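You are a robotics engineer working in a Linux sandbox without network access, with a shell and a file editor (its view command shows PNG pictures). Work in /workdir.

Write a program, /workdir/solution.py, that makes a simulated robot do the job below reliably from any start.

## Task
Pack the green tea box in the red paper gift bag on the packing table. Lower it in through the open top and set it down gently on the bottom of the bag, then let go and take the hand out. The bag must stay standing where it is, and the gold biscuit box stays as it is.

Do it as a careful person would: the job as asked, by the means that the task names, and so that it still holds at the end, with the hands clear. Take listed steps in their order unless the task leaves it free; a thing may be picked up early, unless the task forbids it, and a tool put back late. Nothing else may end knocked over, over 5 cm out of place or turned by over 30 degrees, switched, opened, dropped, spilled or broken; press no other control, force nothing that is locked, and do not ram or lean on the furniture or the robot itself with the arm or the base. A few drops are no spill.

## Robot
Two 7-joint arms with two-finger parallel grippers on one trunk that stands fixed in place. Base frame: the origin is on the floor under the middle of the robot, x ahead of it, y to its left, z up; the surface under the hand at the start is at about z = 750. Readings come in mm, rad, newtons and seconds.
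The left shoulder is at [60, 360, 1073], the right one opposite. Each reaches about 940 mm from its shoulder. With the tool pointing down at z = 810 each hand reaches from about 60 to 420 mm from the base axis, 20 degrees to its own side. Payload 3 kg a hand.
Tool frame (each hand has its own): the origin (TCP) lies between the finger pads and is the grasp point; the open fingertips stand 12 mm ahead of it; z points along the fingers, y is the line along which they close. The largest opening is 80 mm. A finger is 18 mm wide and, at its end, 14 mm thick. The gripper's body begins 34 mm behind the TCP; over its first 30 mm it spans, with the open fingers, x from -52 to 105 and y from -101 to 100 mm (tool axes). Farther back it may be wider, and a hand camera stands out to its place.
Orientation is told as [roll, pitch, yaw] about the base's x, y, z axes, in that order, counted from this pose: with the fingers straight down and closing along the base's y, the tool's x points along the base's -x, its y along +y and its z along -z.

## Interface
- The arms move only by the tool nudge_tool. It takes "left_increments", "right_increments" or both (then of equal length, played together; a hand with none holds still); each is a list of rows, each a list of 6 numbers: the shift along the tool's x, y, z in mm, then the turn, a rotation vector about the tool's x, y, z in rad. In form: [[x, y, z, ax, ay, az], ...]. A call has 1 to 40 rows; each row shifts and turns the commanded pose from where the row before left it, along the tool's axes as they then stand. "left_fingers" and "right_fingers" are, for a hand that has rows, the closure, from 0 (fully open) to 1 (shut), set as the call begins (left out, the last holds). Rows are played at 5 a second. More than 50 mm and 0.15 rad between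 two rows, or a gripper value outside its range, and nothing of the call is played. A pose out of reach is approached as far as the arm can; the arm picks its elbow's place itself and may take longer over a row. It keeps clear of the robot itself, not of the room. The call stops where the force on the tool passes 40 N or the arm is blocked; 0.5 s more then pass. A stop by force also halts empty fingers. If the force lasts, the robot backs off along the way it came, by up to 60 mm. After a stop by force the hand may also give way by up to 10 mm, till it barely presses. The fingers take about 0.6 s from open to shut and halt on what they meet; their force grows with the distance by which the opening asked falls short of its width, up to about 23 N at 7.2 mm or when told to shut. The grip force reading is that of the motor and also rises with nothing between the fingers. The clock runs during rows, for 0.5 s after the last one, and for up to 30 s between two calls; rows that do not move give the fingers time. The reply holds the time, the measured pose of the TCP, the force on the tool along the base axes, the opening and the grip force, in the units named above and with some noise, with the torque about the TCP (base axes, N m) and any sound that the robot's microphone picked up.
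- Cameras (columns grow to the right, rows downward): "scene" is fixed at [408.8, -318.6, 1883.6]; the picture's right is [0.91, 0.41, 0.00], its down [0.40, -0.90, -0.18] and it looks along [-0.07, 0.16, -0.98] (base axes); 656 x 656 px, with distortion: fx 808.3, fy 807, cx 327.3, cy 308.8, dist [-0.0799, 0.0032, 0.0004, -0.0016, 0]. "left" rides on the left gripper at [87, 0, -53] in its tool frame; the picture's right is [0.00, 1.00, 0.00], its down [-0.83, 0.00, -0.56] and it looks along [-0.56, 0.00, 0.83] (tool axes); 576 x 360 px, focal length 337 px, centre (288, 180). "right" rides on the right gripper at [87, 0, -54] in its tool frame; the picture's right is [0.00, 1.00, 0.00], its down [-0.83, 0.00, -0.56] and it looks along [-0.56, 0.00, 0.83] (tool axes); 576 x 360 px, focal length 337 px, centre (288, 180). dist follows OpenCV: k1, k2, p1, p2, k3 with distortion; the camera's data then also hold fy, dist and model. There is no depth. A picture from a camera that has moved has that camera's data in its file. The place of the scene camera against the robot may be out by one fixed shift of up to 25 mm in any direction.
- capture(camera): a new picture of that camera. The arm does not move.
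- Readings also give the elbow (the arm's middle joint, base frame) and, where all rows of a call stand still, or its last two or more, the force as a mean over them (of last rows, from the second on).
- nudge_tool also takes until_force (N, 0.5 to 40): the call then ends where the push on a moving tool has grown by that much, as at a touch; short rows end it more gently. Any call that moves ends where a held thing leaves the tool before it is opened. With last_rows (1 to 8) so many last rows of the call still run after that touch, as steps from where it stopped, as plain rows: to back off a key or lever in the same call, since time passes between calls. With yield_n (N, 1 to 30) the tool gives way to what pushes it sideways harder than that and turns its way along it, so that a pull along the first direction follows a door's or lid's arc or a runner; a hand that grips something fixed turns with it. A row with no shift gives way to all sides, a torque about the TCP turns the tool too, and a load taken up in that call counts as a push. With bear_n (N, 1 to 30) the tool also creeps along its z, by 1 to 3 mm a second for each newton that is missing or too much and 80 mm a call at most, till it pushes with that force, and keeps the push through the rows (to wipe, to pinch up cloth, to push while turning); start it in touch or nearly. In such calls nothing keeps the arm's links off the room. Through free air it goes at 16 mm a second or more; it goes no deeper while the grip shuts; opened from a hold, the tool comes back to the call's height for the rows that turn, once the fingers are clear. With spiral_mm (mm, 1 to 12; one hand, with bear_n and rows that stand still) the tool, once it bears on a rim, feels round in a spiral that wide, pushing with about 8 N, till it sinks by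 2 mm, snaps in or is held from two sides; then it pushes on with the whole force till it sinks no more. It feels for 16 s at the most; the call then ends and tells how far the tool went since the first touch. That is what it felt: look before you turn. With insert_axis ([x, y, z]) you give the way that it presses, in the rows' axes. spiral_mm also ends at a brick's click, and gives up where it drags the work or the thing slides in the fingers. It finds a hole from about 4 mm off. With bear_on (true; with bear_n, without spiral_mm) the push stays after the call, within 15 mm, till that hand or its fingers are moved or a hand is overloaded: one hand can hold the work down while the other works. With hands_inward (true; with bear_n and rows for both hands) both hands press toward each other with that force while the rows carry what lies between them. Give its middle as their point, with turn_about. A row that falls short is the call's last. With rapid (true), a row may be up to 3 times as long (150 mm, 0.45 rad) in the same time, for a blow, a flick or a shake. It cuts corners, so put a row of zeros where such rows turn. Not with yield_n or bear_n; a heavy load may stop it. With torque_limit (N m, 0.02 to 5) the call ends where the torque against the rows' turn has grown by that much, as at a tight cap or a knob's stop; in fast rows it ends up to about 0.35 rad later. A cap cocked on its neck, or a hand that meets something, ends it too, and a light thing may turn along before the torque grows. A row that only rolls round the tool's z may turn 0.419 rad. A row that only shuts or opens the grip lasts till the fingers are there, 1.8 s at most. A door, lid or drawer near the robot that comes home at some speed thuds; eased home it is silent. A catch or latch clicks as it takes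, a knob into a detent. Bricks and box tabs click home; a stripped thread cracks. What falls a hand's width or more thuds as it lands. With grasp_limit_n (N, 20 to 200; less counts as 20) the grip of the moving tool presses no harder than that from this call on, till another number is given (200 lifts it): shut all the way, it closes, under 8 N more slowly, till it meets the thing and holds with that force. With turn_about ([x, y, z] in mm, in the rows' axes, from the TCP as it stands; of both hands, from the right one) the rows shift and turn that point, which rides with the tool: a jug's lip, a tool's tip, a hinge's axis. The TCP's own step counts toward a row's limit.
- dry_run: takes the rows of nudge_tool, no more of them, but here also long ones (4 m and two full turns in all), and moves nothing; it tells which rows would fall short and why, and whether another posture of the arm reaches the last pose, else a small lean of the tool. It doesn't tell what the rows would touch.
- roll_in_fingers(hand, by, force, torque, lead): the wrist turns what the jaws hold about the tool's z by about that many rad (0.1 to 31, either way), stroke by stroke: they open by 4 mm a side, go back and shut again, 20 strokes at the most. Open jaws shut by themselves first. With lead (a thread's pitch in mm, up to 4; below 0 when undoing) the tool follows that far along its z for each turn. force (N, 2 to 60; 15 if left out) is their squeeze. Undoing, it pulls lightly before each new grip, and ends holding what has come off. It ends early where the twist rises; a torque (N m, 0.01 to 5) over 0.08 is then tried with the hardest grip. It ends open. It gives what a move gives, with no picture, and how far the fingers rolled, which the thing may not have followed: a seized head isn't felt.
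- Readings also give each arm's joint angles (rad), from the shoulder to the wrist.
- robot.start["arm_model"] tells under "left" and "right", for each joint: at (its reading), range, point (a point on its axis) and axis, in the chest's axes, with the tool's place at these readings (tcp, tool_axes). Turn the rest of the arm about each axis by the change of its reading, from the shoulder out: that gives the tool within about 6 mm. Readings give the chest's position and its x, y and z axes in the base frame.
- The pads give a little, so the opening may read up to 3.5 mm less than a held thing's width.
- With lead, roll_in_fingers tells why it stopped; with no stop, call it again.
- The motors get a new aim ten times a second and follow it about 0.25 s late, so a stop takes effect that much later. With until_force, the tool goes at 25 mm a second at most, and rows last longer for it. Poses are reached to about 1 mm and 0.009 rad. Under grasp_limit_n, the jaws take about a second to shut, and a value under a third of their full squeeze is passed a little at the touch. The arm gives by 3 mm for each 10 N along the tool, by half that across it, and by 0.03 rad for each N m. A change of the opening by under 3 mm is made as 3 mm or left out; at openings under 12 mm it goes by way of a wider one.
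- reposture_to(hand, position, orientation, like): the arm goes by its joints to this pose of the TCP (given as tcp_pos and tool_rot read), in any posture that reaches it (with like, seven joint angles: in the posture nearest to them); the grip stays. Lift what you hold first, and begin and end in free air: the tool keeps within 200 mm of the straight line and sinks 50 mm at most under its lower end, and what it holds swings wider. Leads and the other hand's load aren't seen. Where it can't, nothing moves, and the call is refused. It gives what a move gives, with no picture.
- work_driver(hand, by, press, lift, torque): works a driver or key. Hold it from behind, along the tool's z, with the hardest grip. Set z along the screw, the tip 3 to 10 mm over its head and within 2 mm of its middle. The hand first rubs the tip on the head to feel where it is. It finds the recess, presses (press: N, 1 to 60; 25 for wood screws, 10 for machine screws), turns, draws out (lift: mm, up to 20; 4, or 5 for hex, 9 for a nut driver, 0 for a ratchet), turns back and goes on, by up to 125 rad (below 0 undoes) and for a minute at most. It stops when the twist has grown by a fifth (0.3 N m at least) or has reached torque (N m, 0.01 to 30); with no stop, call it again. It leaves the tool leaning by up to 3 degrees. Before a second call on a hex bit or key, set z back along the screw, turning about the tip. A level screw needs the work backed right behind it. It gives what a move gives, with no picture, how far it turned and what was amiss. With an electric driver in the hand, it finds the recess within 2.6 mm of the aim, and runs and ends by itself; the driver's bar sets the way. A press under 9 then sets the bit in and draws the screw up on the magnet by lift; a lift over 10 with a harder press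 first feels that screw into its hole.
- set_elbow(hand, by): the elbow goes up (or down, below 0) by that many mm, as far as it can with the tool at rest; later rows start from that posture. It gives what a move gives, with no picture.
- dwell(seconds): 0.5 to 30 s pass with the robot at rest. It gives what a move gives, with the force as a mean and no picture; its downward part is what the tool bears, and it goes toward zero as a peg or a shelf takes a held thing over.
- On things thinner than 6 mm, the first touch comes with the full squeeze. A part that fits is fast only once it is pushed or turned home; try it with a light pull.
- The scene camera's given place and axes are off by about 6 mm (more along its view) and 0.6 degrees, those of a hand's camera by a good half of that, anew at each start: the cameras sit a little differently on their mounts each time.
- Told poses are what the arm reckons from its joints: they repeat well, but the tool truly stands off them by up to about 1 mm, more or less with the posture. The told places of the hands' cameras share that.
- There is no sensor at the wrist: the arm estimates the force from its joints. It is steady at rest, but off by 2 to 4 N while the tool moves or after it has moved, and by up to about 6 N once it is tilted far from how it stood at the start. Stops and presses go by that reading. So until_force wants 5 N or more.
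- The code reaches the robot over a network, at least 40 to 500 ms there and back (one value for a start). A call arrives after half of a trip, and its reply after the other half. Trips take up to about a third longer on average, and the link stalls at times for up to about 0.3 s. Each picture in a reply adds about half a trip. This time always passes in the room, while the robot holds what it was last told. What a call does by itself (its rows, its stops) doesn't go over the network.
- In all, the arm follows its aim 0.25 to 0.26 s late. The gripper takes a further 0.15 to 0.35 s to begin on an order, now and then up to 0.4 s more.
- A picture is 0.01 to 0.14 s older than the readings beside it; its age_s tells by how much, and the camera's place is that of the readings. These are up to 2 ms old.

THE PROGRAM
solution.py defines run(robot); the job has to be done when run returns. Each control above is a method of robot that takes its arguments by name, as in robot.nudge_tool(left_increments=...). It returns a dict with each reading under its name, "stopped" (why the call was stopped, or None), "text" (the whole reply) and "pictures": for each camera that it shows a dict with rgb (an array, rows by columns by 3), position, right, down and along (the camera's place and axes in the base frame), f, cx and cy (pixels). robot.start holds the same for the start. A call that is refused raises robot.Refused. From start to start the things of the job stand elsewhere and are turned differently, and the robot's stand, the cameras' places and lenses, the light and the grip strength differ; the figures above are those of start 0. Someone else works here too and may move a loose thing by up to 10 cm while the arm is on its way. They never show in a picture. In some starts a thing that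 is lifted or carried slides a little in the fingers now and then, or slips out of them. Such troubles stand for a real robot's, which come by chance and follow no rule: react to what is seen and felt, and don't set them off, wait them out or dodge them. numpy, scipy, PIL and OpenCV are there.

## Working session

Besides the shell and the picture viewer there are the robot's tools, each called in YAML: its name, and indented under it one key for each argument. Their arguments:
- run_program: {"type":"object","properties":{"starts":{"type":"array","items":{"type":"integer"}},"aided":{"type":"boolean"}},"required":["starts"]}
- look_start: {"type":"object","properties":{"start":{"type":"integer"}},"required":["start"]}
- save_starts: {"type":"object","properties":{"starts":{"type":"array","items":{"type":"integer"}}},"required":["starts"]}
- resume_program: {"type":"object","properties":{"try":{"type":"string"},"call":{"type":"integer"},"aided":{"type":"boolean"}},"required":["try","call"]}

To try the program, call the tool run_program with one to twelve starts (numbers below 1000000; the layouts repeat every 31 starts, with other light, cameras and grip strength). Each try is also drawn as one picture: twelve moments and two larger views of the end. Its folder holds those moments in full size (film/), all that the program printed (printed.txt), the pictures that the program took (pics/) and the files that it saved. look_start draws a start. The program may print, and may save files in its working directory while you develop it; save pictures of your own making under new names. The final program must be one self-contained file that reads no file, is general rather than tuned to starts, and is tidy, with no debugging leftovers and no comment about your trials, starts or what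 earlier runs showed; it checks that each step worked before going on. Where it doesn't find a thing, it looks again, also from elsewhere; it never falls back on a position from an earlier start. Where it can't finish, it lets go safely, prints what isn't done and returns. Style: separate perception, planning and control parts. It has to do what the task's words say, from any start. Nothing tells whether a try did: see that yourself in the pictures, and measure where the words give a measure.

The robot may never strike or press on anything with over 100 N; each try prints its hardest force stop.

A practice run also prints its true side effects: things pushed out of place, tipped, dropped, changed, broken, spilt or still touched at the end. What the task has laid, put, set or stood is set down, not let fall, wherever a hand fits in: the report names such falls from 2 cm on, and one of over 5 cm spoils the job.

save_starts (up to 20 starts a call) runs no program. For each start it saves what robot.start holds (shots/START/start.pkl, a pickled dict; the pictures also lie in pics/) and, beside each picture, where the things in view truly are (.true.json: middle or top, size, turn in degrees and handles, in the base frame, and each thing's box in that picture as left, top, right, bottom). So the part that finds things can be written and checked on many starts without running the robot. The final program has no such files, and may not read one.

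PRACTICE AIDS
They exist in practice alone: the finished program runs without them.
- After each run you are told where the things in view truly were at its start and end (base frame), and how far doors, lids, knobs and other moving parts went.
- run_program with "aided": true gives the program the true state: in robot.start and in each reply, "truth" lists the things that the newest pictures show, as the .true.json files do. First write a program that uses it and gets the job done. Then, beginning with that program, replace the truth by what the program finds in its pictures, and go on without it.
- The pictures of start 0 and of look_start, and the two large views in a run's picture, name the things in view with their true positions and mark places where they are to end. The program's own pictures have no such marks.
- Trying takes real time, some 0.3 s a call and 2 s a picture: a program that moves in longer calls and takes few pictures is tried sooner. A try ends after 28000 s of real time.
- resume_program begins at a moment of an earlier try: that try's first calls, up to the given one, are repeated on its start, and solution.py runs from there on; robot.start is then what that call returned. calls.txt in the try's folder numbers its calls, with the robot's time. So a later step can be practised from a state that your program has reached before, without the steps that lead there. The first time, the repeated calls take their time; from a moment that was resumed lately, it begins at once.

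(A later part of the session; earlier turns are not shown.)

```bash
cd /workdir; cat src/4_job.py
```

```text
# ======================================================================================================
# The job
# ======================================================================================================

MOST_ROUNDS, MOST_SETBACKS_IN_A_ROW = 60, 6
SEARCH_PLACES = [np.array([x, y, TABLE_Z]) for x in (500.0, 800.0) for y in (0.0, 350.0, -350.0, 650.0)]
ALL_ROUND = np.pi / 2 * np.arange(4)

# The looks at the tea box: how far aside in x and y, from what distance, and the match that will do.
TEA_LOOKS = ((0, 0, 400, 0.85), (0, 0, 400, 0.85), (60, 0, 450, 0.85), (-60, 0, 450, 0.8), (0, 60, 450, 0.7),
             (0, 0, 370, 0.7))


class Job:
    def __init__(self, robot):
        self.body, self.scene = Body(robot), Scene()
        self.mounts = dict.fromkeys(("scene", *HANDS), np.zeros(6))
        self.uncalibrated = set(HANDS)
        self.hands = list(HANDS)        # in the order of preference
        self.packers = []               # those that reach into the bag
        self.table_views = []           # by the free hands since the last setback
        self.taken_from = None          # the hand's pose at the last grasp
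        self.wary = False               # the box has slipped, and has not been shifted to a safer place since
        self.set_down_in_bag = False
        self.note_roughly([self.view(camera, picture) for camera, picture in robot.start["pictures"].items()])

    # ---- Looking ----

    def view(self, camera, picture=None):
        view = View(picture or self.body.picture(camera), camera in HANDS, self.mounts[camera])
        if camera in self.uncalibrated and self.body.opening(camera) > FULL_OPENING - 2:
            mount = fit_mount(view.mounted(np.zeros(6)), self.body.tool(camera), self.body.opening(camera))
            if mount is not None:
                self.mounts[camera] = view.mount = mount
                self.uncalibrated.remove(camera)
        if camera in HANDS and not self.body.loads[camera]:
            self.table_views.append(view)
        return view

    def note_roughly(self, views):
        """Fill in what is not known from the best of these pictures."""
        if not self.scene.bag:
            score, bag = max(map(guess_bag, views), key=lambda guess: guess[0])
            self.scene.bag = bag if score > 0.22 else None
        if not self.scene.tea:
            self.scene.tea = best_box([sight_box(view, view.green, (UPRIGHT, ON_SIDE, FLAT)) for view in views], 0.45)
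        if not self.scene.gold:
            self.scene.gold = best_box([sight_box(view, view.gold, (UPRIGHT,)) for view in views], 0.6)

    def look_at(self, target, headings, distance):
        """A picture from above by a free hand; None if none gets there."""
        stances = [stance for stance in self.stances() if not stance.load]
        motion = plan_look(stances, target, headings, distance, self.scene.everything)
        if not motion:
            return None
        self.travel(motion)
        return self.view(motion.hand)

    def search(self, name):
        """Look about until the bag or the tea box is known roughly."""
        if not getattr(self.scene, name):
            self.note_roughly([self.view(camera) for camera in ("scene", *HANDS)])
        for place in SEARCH_PLACES:
            if getattr(self.scene, name):
                return
            view = self.look_at(place, (0.0, np.pi), 600.0)
            self.note_roughly([view] * bool(view) + [self.view("scene")])
        if not getattr(self.scene, name):
            raise Setback(f"the {name} was not found")

    def measure_bag(self):
        """Fit the bag's rim in a picture from above; gives that picture."""
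        for distance in (310.0, 310.0, 340.0, 280.0):
            self.search("bag")
            guess = self.scene.bag
            self.choose_hands()
            view = self.look_at(guess.centre, guess.yaw + ALL_ROUND[1::2], distance)
            if not view:
                continue
            score, rough = guess_bag(view)
            fit = fit_rim(view, rough)
            if fit.match > 0.6 and fit.length > 600 and fit.ends > 60:
                self.scene.bag = fit.bag
                return view
            self.scene.bag = rough if score > 0.22 else None
        raise Setback("the bag's rim could not be made out")

    def measure_tea(self):
        """Fit the tea box in a picture from above, stepping aside if glare spoils the fit; gives that picture."""
        for aside_x, aside_y, distance, least_match in TEA_LOOKS:
            self.search("tea")
            guess = self.scene.tea
            view = self.look_at(guess.centre + [aside_x, aside_y, guess.size[2] / 2], guess.yaw + ALL_ROUND, distance)
            if not view:
                continue
            seen = sight_box(view, view.green, (UPRIGHT, ON_SIDE, FLAT))
            self.scene.tea = best_box([seen], 0.45)
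            if seen and seen.whole and seen.match > least_match and flat_distance(seen.block.centre, guess.centre) < 50:
                return view
        raise Setback("the tea box could not be made out")

    def measure_gold(self, view):
        """Fit the gold box in that picture, or in one of its own if it stands near the tea box and is not seen well."""
        def fits_in(view):
            seen = view and sight_box(view, view.gold, (UPRIGHT,))
            if seen and seen.match > 0.7 and (seen.whole or not self.scene.gold):
                self.scene.gold = seen.block
                return seen.whole
            return False

        if not fits_in(view) and self.scene.gold and flat_distance(self.scene.gold.centre, self.scene.tea.centre) < 250:
            fits_in(self.look_at(self.scene.gold.centre + UPRIGHT[2] / 2 * UP, self.scene.gold.yaw + ALL_ROUND, 400.0))

    def survey(self):
        """Measure the things anew; gives whether the tea box is seen in the bag."""
        view = self.measure_bag()
        seen = sight_box(view, view.green, (UPRIGHT, ON_SIDE, FLAT))
        if seen and self.scene.bag.holds(seen.block):
            return True
        view = self.measure_tea()
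        if self.scene.bag.holds(self.scene.tea):
            return True
        self.measure_gold(view)
        return False

    def check_load(self, hand):
        """See how the box sits in the fingers now; gives the picture."""
        view = self.view(hand)
        load = sight_held_box(view, self.body.tool(hand), self.body.loads[hand])
        if load:
            self.body.loads[hand] = load
        return view, bool(load)

    # ---- Moving ----

    def stances(self):
        """How the arms stand, and then the other postures that a free arm could change to."""
        present = [self.body.stance(hand) for hand in self.hands]
        others = [repostured(stance, swivel) for stance in present for swivel in (0.0, 0.5, -0.5) if not stance.load]
        return present + [stance for stance in others if stance]

    def choose_hands(self):
        """Prefer an arm that can pack, and of those the one nearer to its work."""
        self.packers = packing_hands(self.stances(), self.scene)
        things = [thing.centre for thing in (self.scene.bag, self.scene.tea) if thing]
        farthest = {hand: max(flat_distance(chain.shoulder, thing) for thing in things)
                    for hand, chain in self.body.chains.items()}
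        self.hands.sort(key=lambda hand: (hand not in self.packers, farthest[hand]))

    def make_room(self, *motions):
        """Take the other arm out of the way of these motions, if it is in it."""
        busy, other = self.body.stance(motions[0].hand), HANDS[1 - HANDS.index(motions[0].hand)]
        swept = np.vstack([motion.spheres for motion in motions])
        gap = gap_between(self.body.stance(other).spheres, swept)
        if gap > 35.0:
            return
        postures = [stance for stance in self.stances() if stance.chain.hand == other]
        motion = first_of(plan_giving_way(idle, busy, swept, self.scene.everything, margin)
                          for margin in (50.0, 15.0) if margin > gap for idle in postures)
        if motion:
            self.body.assume(motion.start)
            self.body.move(other, motion.waypoints)
        elif gap < 0:
            raise Setback("the other arm can't get out of the way")

    def travel(self, motion, *then, pace=None):
        self.make_room(motion, *then)
        self.body.assume(motion.start)
        self.body.move(motion.hand, motion.waypoints, pace)

    def come_close(self, approach, *then):
        """Bring the open hand over the tea box and see that it is still where it was; gives the box."""
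        self.body.set_fingers(approach.hand, approach.start.opening)
        self.travel(approach, *then)
        view = self.view(approach.hand)
        seen = refit_box(view, view.green, self.scene.tea, (40, 20, 12, 8))
        if seen.match < 0.6 or displacement(seen.block, self.scene.tea, 45.0) > 10:
            raise Setback("the tea box has moved")
        return seen.block

    def pick_up(self, pick, *then):
        """Close the fingers on the tea box; gives the hand."""
        body, hand = self.body, pick.approach.hand
        self.scene.tea = self.come_close(pick.approach, pick.descent, *then)
        pose = pick.grip.on(self.scene.tea)
        try:
            body.feel_along(hand, [pose.backed(STAND_OFF - 10), pose])
            expected = self.scene.tea.seen_from(body.tool(hand))
            between = sight_held_box(self.view(hand), body.tool(hand), expected)
            if not between or np.linalg.norm(between.centre - expected.centre) > 7:
                raise Setback("the tea box is not between the fingers")
            body.take(hand, replace(between, centre=between.centre * [1, 0, 1]))
        except Setback:
            body.set_fingers(hand, pick.grip.opening)
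            body.move(hand, [pose.backed(STAND_OFF)], GENTLE_PACE)
            raise
        self.taken_from = body.pose(hand)
        return hand

    def carry_to(self, hand, poses, planned=None):
        """Take the held box to just above the table, level, with the hand at the first of these places that will do."""
        stance = self.body.stance(hand)
        level = (replace(pose, lean=level_lean(pose, stance.load)) for pose in poses)
        motion = first_of(plan_put(stance, pose, self.scene.bystanders, margin, floor)
                          for pose in level for margins in MARGINS for floor in FLOORS for margin in margins) or planned
        if not motion:
            raise Setback("there is no room to put the box down")
        self.travel(replace(motion, start=stance), pace=GENTLE_PACE)

    def put_down(self, hand, poses, planned=None):
        """Stand the held box on the table with the hand at one of these places, and draw the hand back."""
        body = self.body
        self.carry_to(hand, poses, planned)
        self.check_load(hand)
        if abs(level_lean(body.pose(hand), body.loads[hand]) - body.pose(hand).lean) > np.radians(4):
            self.carry_to(hand, [body.pose(hand)])
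        self.let_go(hand, 12.0)
        body.back_off(hand, STAND_OFF)

    def let_go(self, hand, slack):
        self.body.touch_down(hand, slack)
        self.scene.tea = as_resting(self.body.loads[hand].carried_by(self.body.tool(hand)))
        self.body.set_fingers(hand, RELEASE_OPENING)

    def hover_over_bag(self, hand):
        """Carry the held box over the bag's mouth, following the bag if it has been moved; gives the way in.

        The box hides most of the rim from this hand's camera; where that leaves doubt, the free hand looks.
        """
        body, bag_steady = self.body, False
        for _ in range(3):
            bag, packing = self.scene.bag, plan_packing(body.stance(hand), self.scene)
            if not packing:
                raise Setback("the hand can't get into the bag from here")
            self.travel(packing.carry, packing.descent)
            view, load_seen = self.check_load(hand)
            lean = level_lean(packing.descent.end.pose, body.loads[hand])
            if not load_seen or abs(lean - PACKING_LEAN) > np.radians(6):
                raise Setback("the box has shifted in the fingers")
            if bag_steady or shows_in_place(view, bag):
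                return packing.entry.waypoints(bag, lean)
            self.measure_bag()
            bag_steady = displacement(self.scene.bag, bag, 100.0) < 10
        raise Setback("the bag is not where it was measured")

    # ---- Steps ----

    def pack(self, step):
        """Take the box, lower it to the bottom of the bag, let go and take the hand out."""
        body, hand = self.body, self.pick_up(step.pick, step.lift)
        body.move(hand, step.lift.waypoints[:1], GENTLE_PACE)
        body.move(hand, step.lift.waypoints[1:])
        way_in = self.hover_over_bag(hand)
        way_in.append(resting_pose(way_in[-1], body.loads[hand]).shifted(20 * UP))
        try:
            body.feel_along(hand, way_in)
            self.let_go(hand, 18.0)
            self.set_down_in_bag = True
        finally:
            height = body.pose(hand).point[2]
            body.move(hand, [pose for pose in reversed(way_in) if pose.point[2] > height], (8.0, 0.03))

    def move(self, step):
        if self.scene.tea.size == UPRIGHT:
            self.wary = False
        self.put_down(self.pick_up(step.pick, step.carry), [step.carry.end.pose], step.carry)

    def begin_stroke(self, step):
        """Bring the fingertips over the box; gives the hand and its way, fitted to where the box is seen from there."""
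        seen = self.come_close(step.approach, step.stroke)
        return step.stroke.hand, [pose.going_with(self.scene.tea, seen) for pose in step.stroke.waypoints]

    def tip(self, step):
        hand, way = self.begin_stroke(step)
        self.body.feel_along(hand, way[:1])
        self.body.move(hand, way[1:], TIP_PACE)
        self.scene.tea = step.after

    def drag(self, step):
        """Bear on the box and slide it; if the fingertips catch on the way, the next step begins from there."""
        body, (hand, way) = self.body, self.begin_stroke(step)
        body.feel_along(hand, [way[0].backed(20.0)])
        if not body.play(hand, [way[0].backed(-8.0)], TOUCH_PACE, until_force=TOUCH_FORCE):
            raise Setback("the fingertips did not meet the box")
        under_hand = self.scene.tea.seen_from(body.tool(hand))
        body.play(hand, way[1:-1], DRAG_PACE, bear_n=DRAG_FORCE)
        self.scene.tea = as_resting(under_hand.carried_by(body.tool(hand)))
        body.play(hand, [body.pose(hand).shifted(STAND_OFF * UP)], LOADED_PACE)

    def choose_step(self):
        """Plan; if nothing can be done, see more of the table round the tea box and plan again."""
        for round_about in ((), ALL_ROUND):
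            for bearing in round_about:
                self.look_at(self.scene.tea.centre + 180 * direction(bearing), ALL_ROUND, 450.0)
            self.scene.clutter = Clutter(self.table_views, self.scene.tea)
            self.choose_hands()
            step = self.packers and StepPlanner(self.stances(), self.packers).next_step(self.scene, self.wary)
            if step:
                return step
        raise Setback("no arm finds a way to take the box into the bag")

    def clear_hands(self):
        """Stand a held box down, open the fingers and take the hands up."""
        for hand in HANDS:
            if self.body.loads[hand]:
                self.put_down(hand, poses_to_put_back(self.body.stance(hand), self.taken_from, self.scene))
            self.body.set_fingers(hand, max(self.body.opening(hand), RELEASE_OPENING))
            stance = self.body.stance(hand)
            lift = lowest(stance.spheres[:len(HAND_SPHERES)]) < RIM_Z and plan_lift(stance, self.scene.everything)
            if lift:
                self.travel(lift)

    # ---- The whole ----

    def run(self):
        setbacks = 0
        for _ in range(MOST_ROUNDS):
            try:
                self.clear_hands()
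                if self.survey():
                    print("The tea box is packed in the bag." if self.set_down_in_bag else
                          "Not done: the tea box is in the bag, but it fell in and was not set down.")
                    return
                step = self.choose_step()
                {Pack: self.pack, Move: self.move, Tip: self.tip, Drag: self.drag}[type(step)](step)
                setbacks = 0
            except Slip as slip:
                print(f"Setback: {slip}.")
                self.scene.tea = Block.resting(slip.place, 0.0, UPRIGHT)
                self.wary, self.table_views = True, []
            except Setback as setback:
                print(f"Setback: {setback}.")
                setbacks, self.table_views = setbacks + 1, []
                if setbacks == MOST_SETBACKS_IN_A_ROW:
                    break
        self.give_up()

    def give_up(self):
        try:
            self.clear_hands()
        except Setback as setback:
            print(f"The hands could not be cleared: {setback}.")
        print("Not done: the tea box is not packed in the bag.")


def run(robot):
    Job(robot).run()
```

```bash
cd /workdir; cat src/3_control.py; cat dev/t_pk.py; cat dev/tail.py; cat dev/ed.py; cat dev/many.sh
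```

```text
# ======================================================================================================
# Control
# ======================================================================================================

ROWS_PER_CALL = 40
TOOL_AT_ZERO = np.diag([-1.0, 1.0, -1.0])
GUARD_FORCE, TOUCH_FORCE, DRAG_FORCE = 10.0, 6.0, 12.0

# The longest shift and turn of one row.
EMPTY_PACE, LOADED_PACE, GENTLE_PACE = (40.0, 0.13), (25.0, 0.08), (12.0, 0.06)
TIP_PACE, DRAG_PACE, CAREFUL_PACE, TOUCH_PACE = (5.0, 0.06), (2.5, 0.025), (5.0, 0.03), (1.5, 0.03)


class Setback(Exception):
    """A step did not turn out as it should."""


class Slip(Setback):
    def __init__(self, place):
        super().__init__("the box slipped out of the fingers")
        self.place = place


class Body:
    """Moves the arms and keeps their readings."""

    def __init__(self, robot):
        self.robot, self.readings = robot, robot.start
        chest = Frame(np.array(robot.start["chest position"], float), np.array(robot.start["chest axes"], float).T)
        self.chains = {hand: Chain(hand, robot.start["arm_model"][hand], chest, self.joints(hand), self.tool(hand))
                       for hand in HANDS}
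        self.loads = dict.fromkeys(HANDS)

    def tool(self, hand):
        axes = Rotation.from_euler("xyz", self.readings[f"{hand}_tool_rot"]).as_matrix() @ TOOL_AT_ZERO
        return Frame(np.array(self.readings[f"{hand}_tcp_pos"], float), axes)

    def pose(self, hand):
        return Pose.of(self.tool(hand))

    def opening(self, hand):
        return self.readings[f"{hand}_gripper_width"]

    def joints(self, hand):
        return np.array(self.readings[f"{hand}_joint angles"], float)

    def stance(self, hand):
        return Stance(self.chains[hand], self.pose(hand), self.joints(hand), self.opening(hand), self.loads[hand])

    def grips_box(self, hand):
        return abs(self.opening(hand) - UPRIGHT[1]) < 6.0

    def picture(self, camera):
        return self.robot.capture(camera=camera)["pictures"][camera]

    def command(self, control, **arguments):
        """Gives the reason for a stop, or None."""
        try:
            self.readings = control(**arguments)
        except self.robot.Refused as refusal:
            raise Setback(f"a move was refused ({refusal})") from refusal
        for holder in HANDS:
            if self.loads[holder] and not self.grips_box(holder):
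                self.loads[holder] = None
                raise Slip(self.tool(holder).point)
        return self.readings["stopped"]

    def nudge(self, hand, rows, **options):
        return self.command(self.robot.nudge_tool, **{f"{hand}_increments": rows}, **options)

    def assume(self, stance):
        """Change to that posture of the arm; the hand ends where it is."""
        hand = stance.chain.hand
        if np.abs(stance.joints - self.joints(hand)).max() > 0.1:
            stopped = self.command(self.robot.reposture_to, hand=hand, like=stance.joints.tolist(),
                                   position=self.readings[f"{hand}_tcp_pos"],
                                   orientation=self.readings[f"{hand}_tool_rot"])
            if stopped:
                raise Setback(f"the {hand} arm did not change its posture ({stopped})")

    def play(self, hand, waypoints, pace, **options):
        """Go along the waypoints; gives why the hand did not get to their end, or None."""
        poses = [self.pose(hand)]
        for waypoint in waypoints:
            poses += poses[-1].steps_to(waypoint, *pace)
        for first in range(0, len(poses) - 1, ROWS_PER_CALL):
            part = poses[first:first + ROWS_PER_CALL + 1]
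            rows = [[*map(float, (b.point - a.point) @ a.axes), *map(float, turn_vector(a.axes.T @ b.axes))]
                    for a, b in zip(part, part[1:])]
            stopped = self.nudge(hand, rows, **options)
            if stopped:
                return stopped
            tool, aim = self.tool(hand), part[-1]
            shift, turn = aim.point - tool.point, turn_vector(tool.axes.T @ aim.axes)
            if np.linalg.norm(shift) > 10 or np.linalg.norm(turn) > 0.05:
                return "the arm fell short"
        return None

    def move(self, hand, waypoints, pace=None, **options):
        stopped = self.play(hand, waypoints, pace or (LOADED_PACE if self.loads[hand] else EMPTY_PACE), **options)
        if stopped:
            raise Setback(f"a move of the {hand} hand ended early ({stopped})")

    def feel_along(self, hand, waypoints):
        self.move(hand, waypoints, CAREFUL_PACE, until_force=GUARD_FORCE)

    def back_off(self, hand, distance):
        self.move(hand, [self.pose(hand).backed(distance)], LOADED_PACE)

    def set_fingers(self, hand, opening):
        self.loads[hand] = None
        for _ in range(3):
            if abs(self.opening(hand) - opening) < 2.0:
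                return
            self.nudge(hand, [[0.0] * 6] * 4, **{f"{hand}_fingers": 1 - opening / FULL_OPENING})
        raise Setback("the fingers did not open")

    def take(self, hand, load):
        self.nudge(hand, [[0.0] * 6] * 5, **{f"{hand}_fingers": 1.0})
        if not self.grips_box(hand):
            raise Setback("the fingers did not close on the box")
        self.loads[hand] = load

    def touch_down(self, hand, slack):
        """Lower the load until it stands at the table's height; it may have slid down in the fingers by slack."""
        resting, height = resting_pose(self.pose(hand), self.loads[hand]), np.inf
        for _ in range(4):
            stopped = self.play(hand, [resting.shifted(-6 * UP)], TOUCH_PACE, until_force=TOUCH_FORCE)
            before, height = height, self.tool(hand).point[2] - resting.point[2]
            if height < 3.0 or (height < slack and before - height < 2.0):
                return
        raise Setback(f"the box did not come to stand ({stopped})")


import sys,pickle,re; sys.path.insert(0,'dev')
from sol import *
np.set_printoptions(suppress=True,precision=1,linewidth=200)
run=sys.argv[1]; P=pickle.load(open(f'runs/{run}/pics.pkl','rb'))
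class R: pass
r=R(); r.start=pickle.load(open(f"shots/{run.split('start')[1]}/start.pkl",'rb'))
j=Job(r); bag=j.scene.bag
for k,p in enumerate(P):
    if 'rooms' in p:
        j.body.readings=P[k-1]['state']; j.hands=list(HANDS); j.scene.bag=Bag(np.array([501,250,RIM_Z]),np.radians(-93.2))
        S=j.stances(); print(k,p['tea'],packing_hands(S,j.scene),[(s.chain.hand[0],s.pose.point.round(),round(np.degrees(wrap(s.pose.heading)))) for s in S[:2]],len(S))


# ---------------- development tail ----------------
import pickle as _pickle, time as _time
np.set_printoptions(suppress=True, linewidth=200, precision=1)
_PICS = []
import builtins as _bi
_LOG = open("log.txt", "w")
def print(*a):
    _bi.print(*a, file=_LOG, flush=True)
    if not str(a[0]).startswith(" "): _bi.print(*a)
def _truth(reply):
    t = reply.get("truth")
    if not t: return ""
    out = []
    for x in (t["things"] if isinstance(t, dict) else t):
        if x["name"] == "tea box": out.append(f"tea {x.get('centre')} y{x.get('yaw')} t{x.get('tilt')}")
        if x["name"] == "red gift bag": out.append(f"bag {np.mean(x['corners'], axis=0) if 'corners' in x else x.get('centre')} top {x.get('top_z')}")
    return " TRUE " + "; ".join(out)
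_nudge = Body.nudge
def nudge(self, hand, rows, **o):
    try: return _nudge(self, hand, rows, **o)
    finally:
        r = self.readings; p = self.pose(hand)
        print(f"  t{r['time']:.0f} {hand[0]} {len(rows)}r {p.point} hd{np.degrees(wrap(p.heading)):.0f} ln{np.degrees(p.lean):.0f} w{r[hand+'_gripper_width']} F{r[hand+'_wrist_force']} q{np.round(r[hand+'_joint angles'],2).tolist()}", (r['stopped'] or '')[:110], ('TEXT ' + ' | '.join(l for l in r['text'].split('\n') if not l.startswith(('left_', 'right_', 'chest', 'time')))[:400]) if any(k in r['text'] for k in ('short', 'reach', 'sound', 'heard', 'thud', 'block')) else '')
Body.nudge = nudge
def picture(self, camera):
    r = self.robot.capture(camera=camera); p = dict(r["pictures"][camera])
    print(f"  pic{len(_PICS)} {camera}{_truth(r)}")
    _PICS.append(dict(p, cam=camera, state={k: v for k, v in self.readings.items() if k not in ('pictures', 'text', 'truth')}, truth=r.get("truth")))
    return p
Body.picture = picture
def _log(name, show):
    f = globals()[name]
    def g(*a, **k):
        r = f(*a, **k); print(f"    {name}:", show(r, *a)); return r
    globals()[name] = g
_b = lambda b: f"{b.centre} y{np.degrees(wrap(b.yaw, np.pi)):.1f}"
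_log("fit_rim", lambda r, *a: f"{_b(r.bag)} m{r.match:.2f} len{r.length:.0f} ends{r.ends:.0f}")
_log("sight_box", lambda r, v, c, s: r and f"{'tea' if len(s) > 1 else 'gold'} {_b(r.block)} m{r.match:.2f} {r.whole}")
_log("sight_held_box", lambda r, v, t, e: r and f"d{r.centre - e.centre} swing{np.degrees(turn_vector(r.axes @ e.axes.T)[1]):.1f}")
_log("fit_mount", lambda r, *a: r if r is None else r[:3])
_log("plan_giving_way", lambda r, *a: r and r.end.pose.point)
_refit = refit_box
def refit_box(v, c, g, *a):
    r = _refit(v, c, g, *a)
    if a: print(f"    refit: {_b(r.block)} m{r.match:.2f}")
    return r
_hover = Job.hover_over_bag
def hover(self, hand):
    p = plan_packing(self.body.stance(hand), self.scene)
    if p: print(f"    entry side {p.entry.side} tw{np.degrees(p.entry.twist):.0f} ease{np.degrees(p.entry.ease):.0f} rim{p.rim_gap:.1f} q{np.round(p.descent.end.joints, 2).tolist()}")
    return _hover(self, hand)
Job.hover_over_bag = hover
_choose = Job.choose_step
def choose(self):
    t0 = _time.process_time(); st = _choose(self)
    if not isinstance(st, (Tip, Drag)): _PICS.append(dict(rooms=[r.astype(np.uint8) for r in np.clip(self.scene.clutter.rooms, 0, 255)], tea=self.scene.tea.centre))
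    if isinstance(st, (Tip, Drag)): print(f"{type(st).__name__} {st.stroke.hand[0]} gap{gap_to(st.stroke.spheres, self.scene.bystanders):.0f} ln{np.degrees(st.stroke.end.pose.lean):.0f} {_b(self.scene.tea)} to {_b(st.after)}")
    else:
        g = st.pick.grip
        print(f"{type(st).__name__} h{self.scene.tea.size[2]:.0f} {st.pick.approach.hand[0]} ln{np.degrees(g.lean):.0f} o{g.offset:.0f} w{g.opening:.0f} gap{gap_to(st.pick.descent.spheres, self.scene.bystanders):.0f}" + (f" to {st.carry.end.pose.point[:2]}" if isinstance(st, Move) else f" room{room_to_fall(g, self.scene):.0f}") + f" wary{self.wary} views{len(self.table_views)} cpu{_time.process_time() - t0:.0f}")
    return st
Job.choose_step = choose
_assume = Body.assume
def assume(self, st):
    h = st.chain.hand; q = self.joints(h); _assume(self, st)
    if np.abs(st.joints - q).max() > 0.1: print(f"  reposture {h} {np.round(q, 2).tolist()} -> {np.round(self.joints(h), 2).tolist()} asked {np.round(st.joints, 2).tolist()} t{self.readings['time']}")
Body.assume = assume
def run(robot):
    try: Job(robot).run()
    finally: _pickle.dump(_PICS, open("pics.pkl", "wb"))
def sub(p,a,b):
    s=open(p).read(); assert s.count(a)==1,(p,a,s.count(a)); open(p,'w').write(s.replace(a,b))
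def between(p,a,b,new):
    s=open(p).read(); i=s.index(a); j=s.index(b,i) if b else len(s); open(p,'w').write(s[:i]+new+s[j:])
H,V,P,C,J='src/0_head.py','src/1_perception.py','src/2_planning.py','src/3_control.py','src/4_job.py'
#!/bin/bash
# many.sh "seed size" ... : all layouts for each, two at a time; results in /tmp/many_*.txt
cd /workdir; export OMP_NUM_THREADS=1 OPENBLAS_NUM_THREADS=1
[ "$1" = n ] && { shift; python3 dev/fake.py 0-31 | cut -c1-200; }
printf '%s\n' "$@" | xargs -P 2 -I{} bash -c 'timeout 1500 python3 dev/fake.py 0-31 {} > "/tmp/many_$(echo {} | tr -d " ").txt" 2>&1'
for a in "$@"; do f="/tmp/many_$(echo $a | tr -d ' ').txt"; echo "== $a: $(grep -c 'OK [0-9]*s' $f) OK"; grep 'Setback\|Not done\|Error\| [0-9][0-9][0-9]s$' $f | cut -c1-420; done
```

```bash
cd /workdir; cat src/1_perception.py
```

```text
# ======================================================================================================
# Perception
# ======================================================================================================

MOUNT_SPREAD = np.array([2.0, 2.0, 4.0, 0.002, 0.002, 0.004])   # how far a camera may sit off its told place
FINGER_LINE = 0.22        # a hand camera sees its own fingers below this many focal lengths under the centre
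GLOSS_SINE = 0.7          # an upright printed face mirrors the table unless it is seen more steeply than this
PAD_OUTLINE = np.array([[10, 0, 7.8], [10, 8.5, 7.8], [10, 8.5, -7], [10, 7.5, -7], [1, 7.5, -7]])
PAD_EDGES = ((0, 1), (1, 2), (3, 4))
WORKSPACE = ((100.0, 1200.0), (-1050.0, 1050.0))


class View:
    """One picture with its camera, and maps of the colours that matter."""

    def __init__(self, picture, on_hand, mount):
        self.origin = np.array(picture["position"], float)
        self.axes = Rotation.from_matrix(np.column_stack([picture[k] for k in ("right", "down", "along")])).as_matrix()
        self.mount = mount
        self.lens = np.array([[picture["f"], 0, picture["cx"]],
                              [0, picture.get("fy", picture["f"]), picture["cy"]], [0, 0, 1]], float)
        self.distortion = np.array(picture.get("dist", np.zeros(5)), float)
        self.height, self.width = picture["rgb"].shape[:2]
        self.free_rows = min(self.height, int(picture["cy"] + FINGER_LINE * picture["f"])) if on_hand else self.height

        light = np.log(cv2.GaussianBlur(picture["rgb"].astype(np.float32), (0, 0), 0.7) + 4)
        self.brightness = light[..., 1]
        self.redness, self.blueness = light[..., 0] - light[..., 1], light[..., 2] - light[..., 1]
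        wood = (np.abs(self.redness - 0.2) < 0.12) & (np.abs(self.blueness + 0.55) < 0.25)
        self.wood_blueness = float(np.median(self.blueness[wood])) if wood.sum() > 500 else -0.55
        self.magenta = self.redness + 0.5 * self.blueness
        vivid = np.clip(np.minimum(-self.magenta - 0.2, -self.redness + 0.05) / 0.4, 0, 1)
        in_glare = np.clip(np.minimum(-self.redness, 0.3 - self.blueness) / 0.25, 0, 1)
        near_vivid = cv2.dilate(cv2.erode((vivid > 0.5).astype(np.uint8), np.ones((3, 3))), np.ones((63, 63)))
        self.green = np.maximum(vivid, in_glare * near_vivid)
        self.gold = (np.clip((self.wood_blueness - self.blueness - 0.12) / 0.36, 0, 1)
                     * np.clip((0.65 - self.redness) / 0.2, 0, 1) * np.clip((self.redness + 0.05) / 0.15, 0, 1))
        self.red = (self.redness > 0.5) & (self.magenta > 0.2)
        self.paper = (self.blueness > -0.42) & (np.abs(self.redness - 0.03) < 0.15)
        self.warmth = np.clip(self.redness - 0.3 * self.blueness, 0, 0.9)

    def mounted(self, mount):
        view = copy(self)
        view.mount = mount
        return view

    def frame(self, mount=None):
        """The camera's origin and axes, corrected for how it sits on its mount."""
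        mount = self.mount if mount is None else mount
        return self.origin + self.axes @ mount[:3], self.axes @ turn_matrix(mount[3:])

    def project(self, points, mount=None):
        """Pixels of points; far outside the picture for what is behind or beside the camera."""
        origin, axes = self.frame(mount)
        local = (points - origin) @ axes
        x, y = np.clip(local[:, :2] / np.maximum(local[:, 2:], 1.0), -50, 50).T
        k1, k2, p1, p2, k3 = self.distortion
        r = np.minimum(x * x + y * y, 1.0)
        scale = 1 + r * (k1 + r * (k2 + r * k3))
        near = r < 1.0
        u = x * scale + near * (2 * p1 * x * y + p2 * (r + 2 * x * x))
        v = y * scale + near * (2 * p2 * x * y + p1 * (r + 2 * y * y))
        return np.column_stack([u, v]) * np.diag(self.lens)[:2] + self.lens[:2, 2] - 0.5

    def on_level(self, pixels, z):
        """Where the rays of the pixels meet the level z."""
        origin, axes = self.frame()
        flat = cv2.undistortPoints(np.reshape(pixels, (-1, 1, 2)) + 0.5, self.lens, self.distortion)[:, 0]
        rays = np.column_stack([flat, np.ones(len(flat))]) @ axes.T
        return origin + rays * ((z - origin[2]) / np.minimum(rays[:, 2:], -1e-3))

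    def shows(self, pixels, margin=0.0, rows=None):
        limit = np.array([self.width, rows or self.free_rows]) - 1 - margin
        return np.all((pixels >= margin) & (pixels <= limit), axis=-1)

    @staticmethod
    def sample(image, pixels):
        return map_coordinates(np.asarray(image, np.float32), [pixels[..., 1], pixels[..., 0]], order=1, mode="nearest")


def in_workspace(point):
    return all(low < value < high for value, (low, high) in zip(point, WORKSPACE))


def level_grid(cell, z, border=0.0):
    """Points all over the workspace at that height, by x and y."""
    xs, ys = (np.arange(low - border, high + border, cell) for low, high in WORKSPACE)
    return np.stack(np.meshgrid(xs, ys, [z], indexing="ij"), axis=-1)[:, :, 0]


# ---- Fitting outlines to edges -----------------------------------------------------------------------

@dataclass
class Outline:
    """Samples on the edges of a model, each a weighted mean of the model's vertices."""
    weights: np.ndarray
    pixels: np.ndarray
    normals: np.ndarray

    @staticmethod
    def of(view, vertices, edges, count):
        """Sample each edge (from, to, a point on its inner side) count(from, to) times; the normals point outward."""
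        weights, tangents, insides = [np.zeros((0, len(vertices)))], [np.zeros((0, 3))], [np.zeros((0, 3))]
        for a, b, inside in edges:
            share = np.linspace(0, 1, 2 * count(a, b) + 1)[1::2]
            rows = np.zeros((len(share), len(vertices)))
            rows[:, a], rows[:, b] = 1 - share, share
            weights.append(rows)
            tangents.append(np.tile(vertices[b] - vertices[a], (len(share), 1)))
            insides.append(np.tile(inside, (len(share), 1)))
        weights, tangents, insides = np.vstack(weights), np.vstack(tangents), np.vstack(insides)
        points = weights @ vertices
        pixels = view.project(points)
        normals = (view.project(points + 0.01 * tangents) - pixels)[:, ::-1] * [1, -1]
        normals /= np.linalg.norm(normals, axis=1, keepdims=True) + 1e-9
        inward = view.project(points + 0.01 * (insides - points)) - pixels
        normals *= -np.sign(np.sum(normals * inward, axis=1, keepdims=True))
        return Outline(weights, pixels, normals)

    def select(self, keep):
        return Outline(self.weights[keep], self.pixels[keep], self.normals[keep])

    def snapped(self, image, reach, least_step):
        """The samples moved along their normals to where the image rises most; those without an edge go."""
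        offsets = np.arange(-reach - 2, reach + 2.1, 0.5)
        line = self.pixels[:, None] + offsets[:, None] * self.normals[:, None]
        beside = self.normals[:, None, ::-1] * [1, -1]
        profile = sum(View.sample(image, line + k * beside) for k in (-1, 0, 1)) / 3
        step, offsets = profile[:, 6:] - profile[:, :-6], offsets[3:-3]
        best = np.argmax((step * (1 - 0.3 * np.abs(offsets) / reach))[:, 1:-1], axis=1) + 1
        before, peak, after = (step[np.arange(len(best)), best + k] for k in (-1, 0, 1))
        fraction = np.clip(0.25 * (after - before) / np.maximum(2 * peak - before - after, 1e-6), -0.5, 0.5)
        pixels = self.pixels + (offsets[best] + fraction)[:, None] * self.normals
        return Outline(self.weights, pixels, self.normals).select(peak > least_step)

    def misfit(self, view, vertices, mount=None):
        return np.sum((view.project(self.weights @ vertices, mount) - self.pixels) * self.normals, axis=1)


def robust(misfit, scale):
    """Residuals whose squares grow only slowly beyond scale."""
    return np.sign(misfit) * scale * np.sqrt(np.log1p((misfit / scale) ** 2))


def solve(residuals, start, spread):
    """Least squares for a correction that is expected to stay within spread of zero."""
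    def with_prior(scaled):
        return np.concatenate([residuals(scaled * spread), scaled])

    return least_squares(with_prior, start / spread, method="lm", max_nfev=400).x * spread


# ---- The hand camera's place on its mount ------------------------------------------------------------

def fit_mount(view, tool, opening):
    """The correction to a hand camera's told place that puts the black finger pads where it sees them, or None."""
    pad = PAD_OUTLINE + [0, opening / 2, 0]
    pads = [tool.point + (pad * [1, side, 1]) @ tool.axes.T for side in (1, -1)]
    vertices = np.vstack(pads)
    edges = [(len(pad) * k + a, len(pad) * k + b, pads[k].mean(axis=0)) for k in (0, 1) for a, b in PAD_EDGES]
    outline = Outline.of(view, vertices, edges, lambda a, b: 12)

    def contrast(mount):
        pixels = view.project(outline.weights @ vertices, mount)
        outside, inside = (view.sample(view.brightness, pixels + k * outline.normals) for k in (4, -4))
        return np.clip(outside - inside, -0.7, 0.7).sum()

    across, along = np.arange(-7.5, 8, 1.5), np.arange(-12, 13, 3)
    mount = max((np.array([*shift, 0, 0, 0]) for shift in product(across, across, along)), key=contrast)
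    for reach in (6, 4, 3):
        outline = Outline.of(view.mounted(mount), vertices, edges, lambda a, b: 12)
        found = outline.select(view.shows(outline.pixels, 3, view.height)).snapped(view.brightness, reach, 0.2)
        mount = solve(lambda x: robust(found.misfit(view, vertices, x), reach / 4), mount, MOUNT_SPREAD)
    return mount if np.sum(np.abs(found.misfit(view, vertices, mount)) < 1.0) > 36 else None


# ---- Boxes -------------------------------------------------------------------------------------------

def faces_shown(view, block):
    """By corner and axis, whether that face is in sight, and whether it shows the box's colour for sure."""
    eye, size = (view.frame()[0] - block.centre) @ block.axes, np.array(block.size)
    ahead = 2 * Block.SIGNS * eye - size / 2
    glossy = (size == size.min()) & (np.abs(block.axes[2]) < 0.7)
    return ahead > 0, ahead > glossy * GLOSS_SINE * np.linalg.norm(eye)


def silhouette(view, block):
    """The edges of a box that bound its colour in the picture."""
    (in_sight, coloured), corners, edges = faces_shown(view, block), block.corners, []
    for a, (axis, step) in product(range(8), enumerate((4, 2, 1))):
        faces = [other for other in range(3) if other != axis and in_sight[a, other]]
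        if not a & step and len(faces) == 1 and coloured[a, faces[0]]:
            edges.append((a, a + step, corners[coloured[:, faces[0]]].mean(axis=0)))
    pixels = view.project(corners)
    counts = np.clip(cdist(pixels, pixels) / 3, 1, 120).astype(int)
    return Outline.of(view, corners, edges, lambda a, b: counts[a, b])


def fit_block(view, colour, make_block, spread, reaches, rows=None):
    """Fit make_block(x) to the border of a colour; gives the block and how many samples were (matched, in view)."""
    x = np.zeros(len(spread))
    for reach in reaches:
        outline = silhouette(view, make_block(x))
        outline = outline.select(view.shows(outline.pixels, 3, rows))
        edges = outline.snapped(-colour, reach, 0.25)
        if len(edges.pixels) < 10:
            return make_block(x), 0, len(outline.pixels)
        x = solve(lambda y: robust(edges.misfit(view, make_block(y).corners), reach / 3), x, np.array(spread))
    block = make_block(x)
    return block, int(np.sum(np.abs(edges.misfit(view, block.corners)) < reaches[-1] / 2)), len(outline.pixels)


def drawn(view, block, faces):
    """The mask of where the picture would show those faces, each given as a choice of corners."""
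    mask = np.zeros((view.height, view.width), np.uint8)
    corners = np.round(view.project(block.corners) * 8).astype(np.int32)
    for face in faces:
        if face.any():
            cv2.fillConvexPoly(mask, cv2.convexHull(corners[face]), 1, shift=3)
    return mask[:view.free_rows] > 0


def overlap(view, block, blob):
    """How well a box and a patch of its colour cover each other, from 0 to 1."""
    coloured, whole = drawn(view, block, faces_shown(view, block)[1].T), drawn(view, block, [np.ones(8, bool)])
    blob = blob[:view.free_rows]
    return np.sum(whole & blob) / max(np.sum(coloured | blob), 1)


def colour_blobs(view, colour):
    """The patches of a colour that could be a box within reach, as (mask, middle pixel), the largest first."""
    mask = cv2.morphologyEx((colour > 0.5).astype(np.uint8), cv2.MORPH_OPEN, np.ones((3, 3)))
    mask = cv2.morphologyEx(mask, cv2.MORPH_CLOSE, np.ones((5, 5)))
    mask[view.free_rows:] = 0
    count, labels, stats, middles = cv2.connectedComponentsWithStats(mask)
    blobs = []
    for i in sorted(range(1, count), key=lambda i: -stats[i, cv2.CC_STAT_AREA]):
        place = view.on_level(middles[i], TABLE_Z + 70)[0]
        area = stats[i, cv2.CC_STAT_AREA] * (np.linalg.norm(place - view.origin) / view.lens[0, 0]) ** 2
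        if in_workspace(place) and 1200 < area < 60000:
            blobs.append((labels == i, middles[i]))
    return blobs[:4]


@dataclass
class Sighting:
    block: Block
    match: float      # 0 to 1: how well the cuboid explains the picture
    whole: bool       # all of it lies in the picture


def sight_box(view, colour, sizes):
    """The best explanation of a colour in the picture by a box resting on the table, or None."""
    sightings = []
    for (blob, middle), size in product(colour_blobs(view, colour), sizes):
        places = view.on_level(np.array([middle, middle]), TABLE_Z + size[2] * np.array([[0.6], [0.9]]))
        guesses = [Block.resting(place, yaw, size) for place in places for yaw in np.arange(0, np.pi, np.pi / 18)]
        for guess in sorted(guesses, key=lambda block: -overlap(view, block, blob))[:2]:
            sighting = refit_box(view, colour, guess)
            sighting.match = (sighting.match + overlap(view, sighting.block, blob)) / 2
            sightings.append(sighting)
    return max(sightings, key=lambda s: s.match, default=None)


def best_box(sightings, least_match):
    """The box of the best sighting that is good enough, or None; one that is cut off counts for less."""
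    good = [sighting for sighting in sightings if sighting and sighting.match > least_match]
    return max(good, key=lambda sighting: sighting.match + 0.3 * sighting.whole).block if good else None


def refit_box(view, colour, guess, reaches=(10, 6, 3)):
    """Fit the place and turn of a resting box, starting from a guess."""
    def moved(x):
        return Block.resting(guess.centre[:2] + x[:2], guess.yaw + x[2], guess.size)

    block, matched, in_view = fit_block(view, colour, moved, (20.0, 20.0, 0.3), reaches)
    return Sighting(block, matched / max(in_view, 30), bool(view.shows(view.project(block.corners), 2).all()))


def fills_picture(view):
    """Whether the tea box is so near that hardly anything shows beside it; its nearest edge may then look black."""
    return np.mean((view.green > 0.5) | (view.brightness < 2.8)) > 0.88


def sight_held_box(view, tool, expected):
    """The box between the fingers, in the tool's frame, or None; it can only slide and swing in their plane."""
    def moved(x):
        swing = turn_matrix([0, x[3], 0])
        return Block(swing @ expected.centre + x[:3], swing @ expected.axes, expected.size).carried_by(tool)

    spread, reaches = (10.0, 3.0, 10.0, 0.2), (90, 60, 40, 20, 10, 6)
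    block, matched, in_view = fit_block(view, view.green, moved, spread, reaches, view.height)
    seen = matched > max(0.5 * in_view, 30) or (in_view < 60 and fills_picture(view))
    return block.seen_from(tool) if seen else None


# ---- The bag -----------------------------------------------------------------------------------------

def guess_bag(view):
    """Search the level of the rim for a red line round a pale inside; gives (score, bag)."""
    cell, half = 6.0, 36
    grid = level_grid(cell, RIM_Z, 200.0)
    pixels = view.project(grid.reshape(-1, 3))
    seen = view.shows(pixels)

    ridge = cv2.morphologyEx(view.redness, cv2.MORPH_TOPHAT, np.ones((7, 7))) > 0.15
    red = (view.red | (ridge & (view.redness > 0.28))).astype(np.uint8)
    border = cv2.dilate(red, np.ones((7, 7))) & cv2.dilate(view.paper.astype(np.uint8), np.ones((9, 9)))
    line, inside = ((view.sample(image, pixels) * seen).reshape(grid.shape[:2]).astype(np.float32)
                    for image in (border, view.paper - 0.7 - view.red))
    line = cv2.GaussianBlur(cv2.dilate(line, np.ones((2, 2)), anchor=(0, 0)), (0, 0), 0.8)

    best = (-np.inf, None)
    for yaw in np.arange(0, np.pi, np.pi / 45):
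        corners = np.round((RIM_OUTLINE @ yaw_matrix(yaw)[:2, :2].T / cell + half)[:, ::-1]).astype(np.int32)
        ring, area = np.zeros((2, 2 * half + 1, 2 * half + 1), np.float32)
        cv2.polylines(ring, [corners], True, 1)
        cv2.fillPoly(area, [corners], 1)
        score = cv2.filter2D(line, -1, ring / ring.sum()) + 0.6 * cv2.filter2D(inside, -1, area / area.sum())
        if score.max() > best[0]:
            centre = grid[np.unravel_index(np.argmax(score), score.shape)]
            best = (float(score.max()), Bag(centre, yaw if direction(yaw + np.pi / 2) @ centre > 0 else yaw - np.pi))
    return best


@dataclass
class RimFit:
    bag: Bag
    match: float      # the share of the rim in view that was found where the fit has it
    length: float     # how much of the rim was found there
    ends: float       # how much of that lies on the folded ends, which fix the place along the bag


def fit_rim(view, guess, reaches=(14, 9, 5, 3), spacing=5.0):
    """Fit the bag's place to the line where its lining ends, starting from a guess."""
    def moved(x):
        return Bag(guess.centre + [x[0], x[1], 0], guess.yaw + x[2])

    hidden = cv2.dilate((view.green > 0.5).astype(np.uint8), np.ones((9, 9)))
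    x = np.zeros(3)
    for reach in reaches:
        rim = moved(x).rim
        edges = [(i, (i + 1) % len(rim), rim.mean(axis=0)) for i in range(len(rim))]
        outline = Outline.of(view, rim, edges, lambda a, b: round(np.linalg.norm(rim[a] - rim[b]) / spacing))
        outline = outline.select(view.shows(outline.pixels, 4) & (view.sample(hidden, outline.pixels) < 0.5))
        found = outline.snapped(view.warmth, reach, 0.1)
        if len(found.pixels) < 10:
            return RimFit(guess, 0.0, 0.0, 0.0)
        x = solve(lambda y: robust(found.misfit(view, moved(y).rim), reach / 3), x, np.array([30.0, 30.0, 0.2]))
    good = np.abs(found.misfit(view, moved(x).rim)) < 2.5
    on_ends = found.weights @ (np.abs(RIM_OUTLINE[:, 1]) < 60) > 0
    return RimFit(moved(x), good.sum() / len(outline.pixels), spacing * good.sum(), spacing * np.sum(good & on_ends))


def shows_in_place(view, bag):
    """Whether the little of the rim that a close picture shows, a piece of an end among it, lies where it should."""
    fit = fit_rim(view, bag, (20, 12, 6, 4), 1.5)
    return fit.match > 0.85 and fit.ends > 5 and displacement(fit.bag, bag, 100.0) < 10


# ---- The table ---------------------------------------------------------------------------------------

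def plain_wood(view):
    """The mask of where a picture shows the table's wood, smooth and of the same hue as round about."""
    wood = (view.redness > 0.05) & (view.redness < 0.45) & (np.abs(view.blueness - view.wood_blueness) < 0.3)
    smooth = cv2.morphologyEx(view.brightness, cv2.MORPH_GRADIENT, np.ones((3, 3))) < 0.3
    hue = np.clip(128 + 400 * cv2.GaussianBlur(view.magenta, (0, 0), 2), 0, 255).astype(np.uint8)
    other_wood = cv2.morphologyEx(cv2.subtract(hue, cv2.medianBlur(hue, 71)), cv2.MORPH_OPEN, np.ones((9, 9))) > 18
    return cv2.erode((wood & smooth & ~other_wood).astype(np.uint8), np.ones((3, 3)))


class Clutter:
    """What may lie round the tea box: the space, as high as small things get, that no picture sees through."""
    CELL, LEVELS = 5.0, TABLE_Z + np.array([0.0, 20.0, 35.0, 55.0, 85.0])

    def __init__(self, views, tea):
        grid = level_grid(self.CELL, TABLE_Z)
        points, woods = grid.reshape(-1, 3), [plain_wood(view) for view in views]
        self.corner, self.rooms = grid[0, 0, :2], []
        free = (tea.distance(points) < 20.0).reshape(grid.shape[:2]).astype(np.uint8)
        for level in self.LEVELS[:-1]:
            for view, wood in zip(views, woods):
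                pixels = view.project(points + (level - TABLE_Z) * UP)
                free |= (view.shows(pixels) & (view.sample(wood, pixels) > 0.5)).reshape(free.shape)
            free = cv2.morphologyEx(free, cv2.MORPH_CLOSE, np.ones((3, 3)))
            free = cv2.morphologyEx(free, cv2.MORPH_OPEN, np.ones((5, 5)))
            patches = cv2.connectedComponents(free, connectivity=4)[1]
            free = (patches == patches.flat[np.argmin(tea.distance(points + UP))]).astype(np.uint8)
            self.rooms.append(self.CELL * cv2.distanceTransform(free, cv2.DIST_L2, 5))

    def distance(self, points):
        cells = (points[:, :2] - self.corner).T / self.CELL
        return np.min([np.hypot(map_coordinates(room, cells, order=1), np.maximum(points[:, 2] - top, 0))
                       for room, top in zip(self.rooms, self.LEVELS[1:])], axis=0)
```

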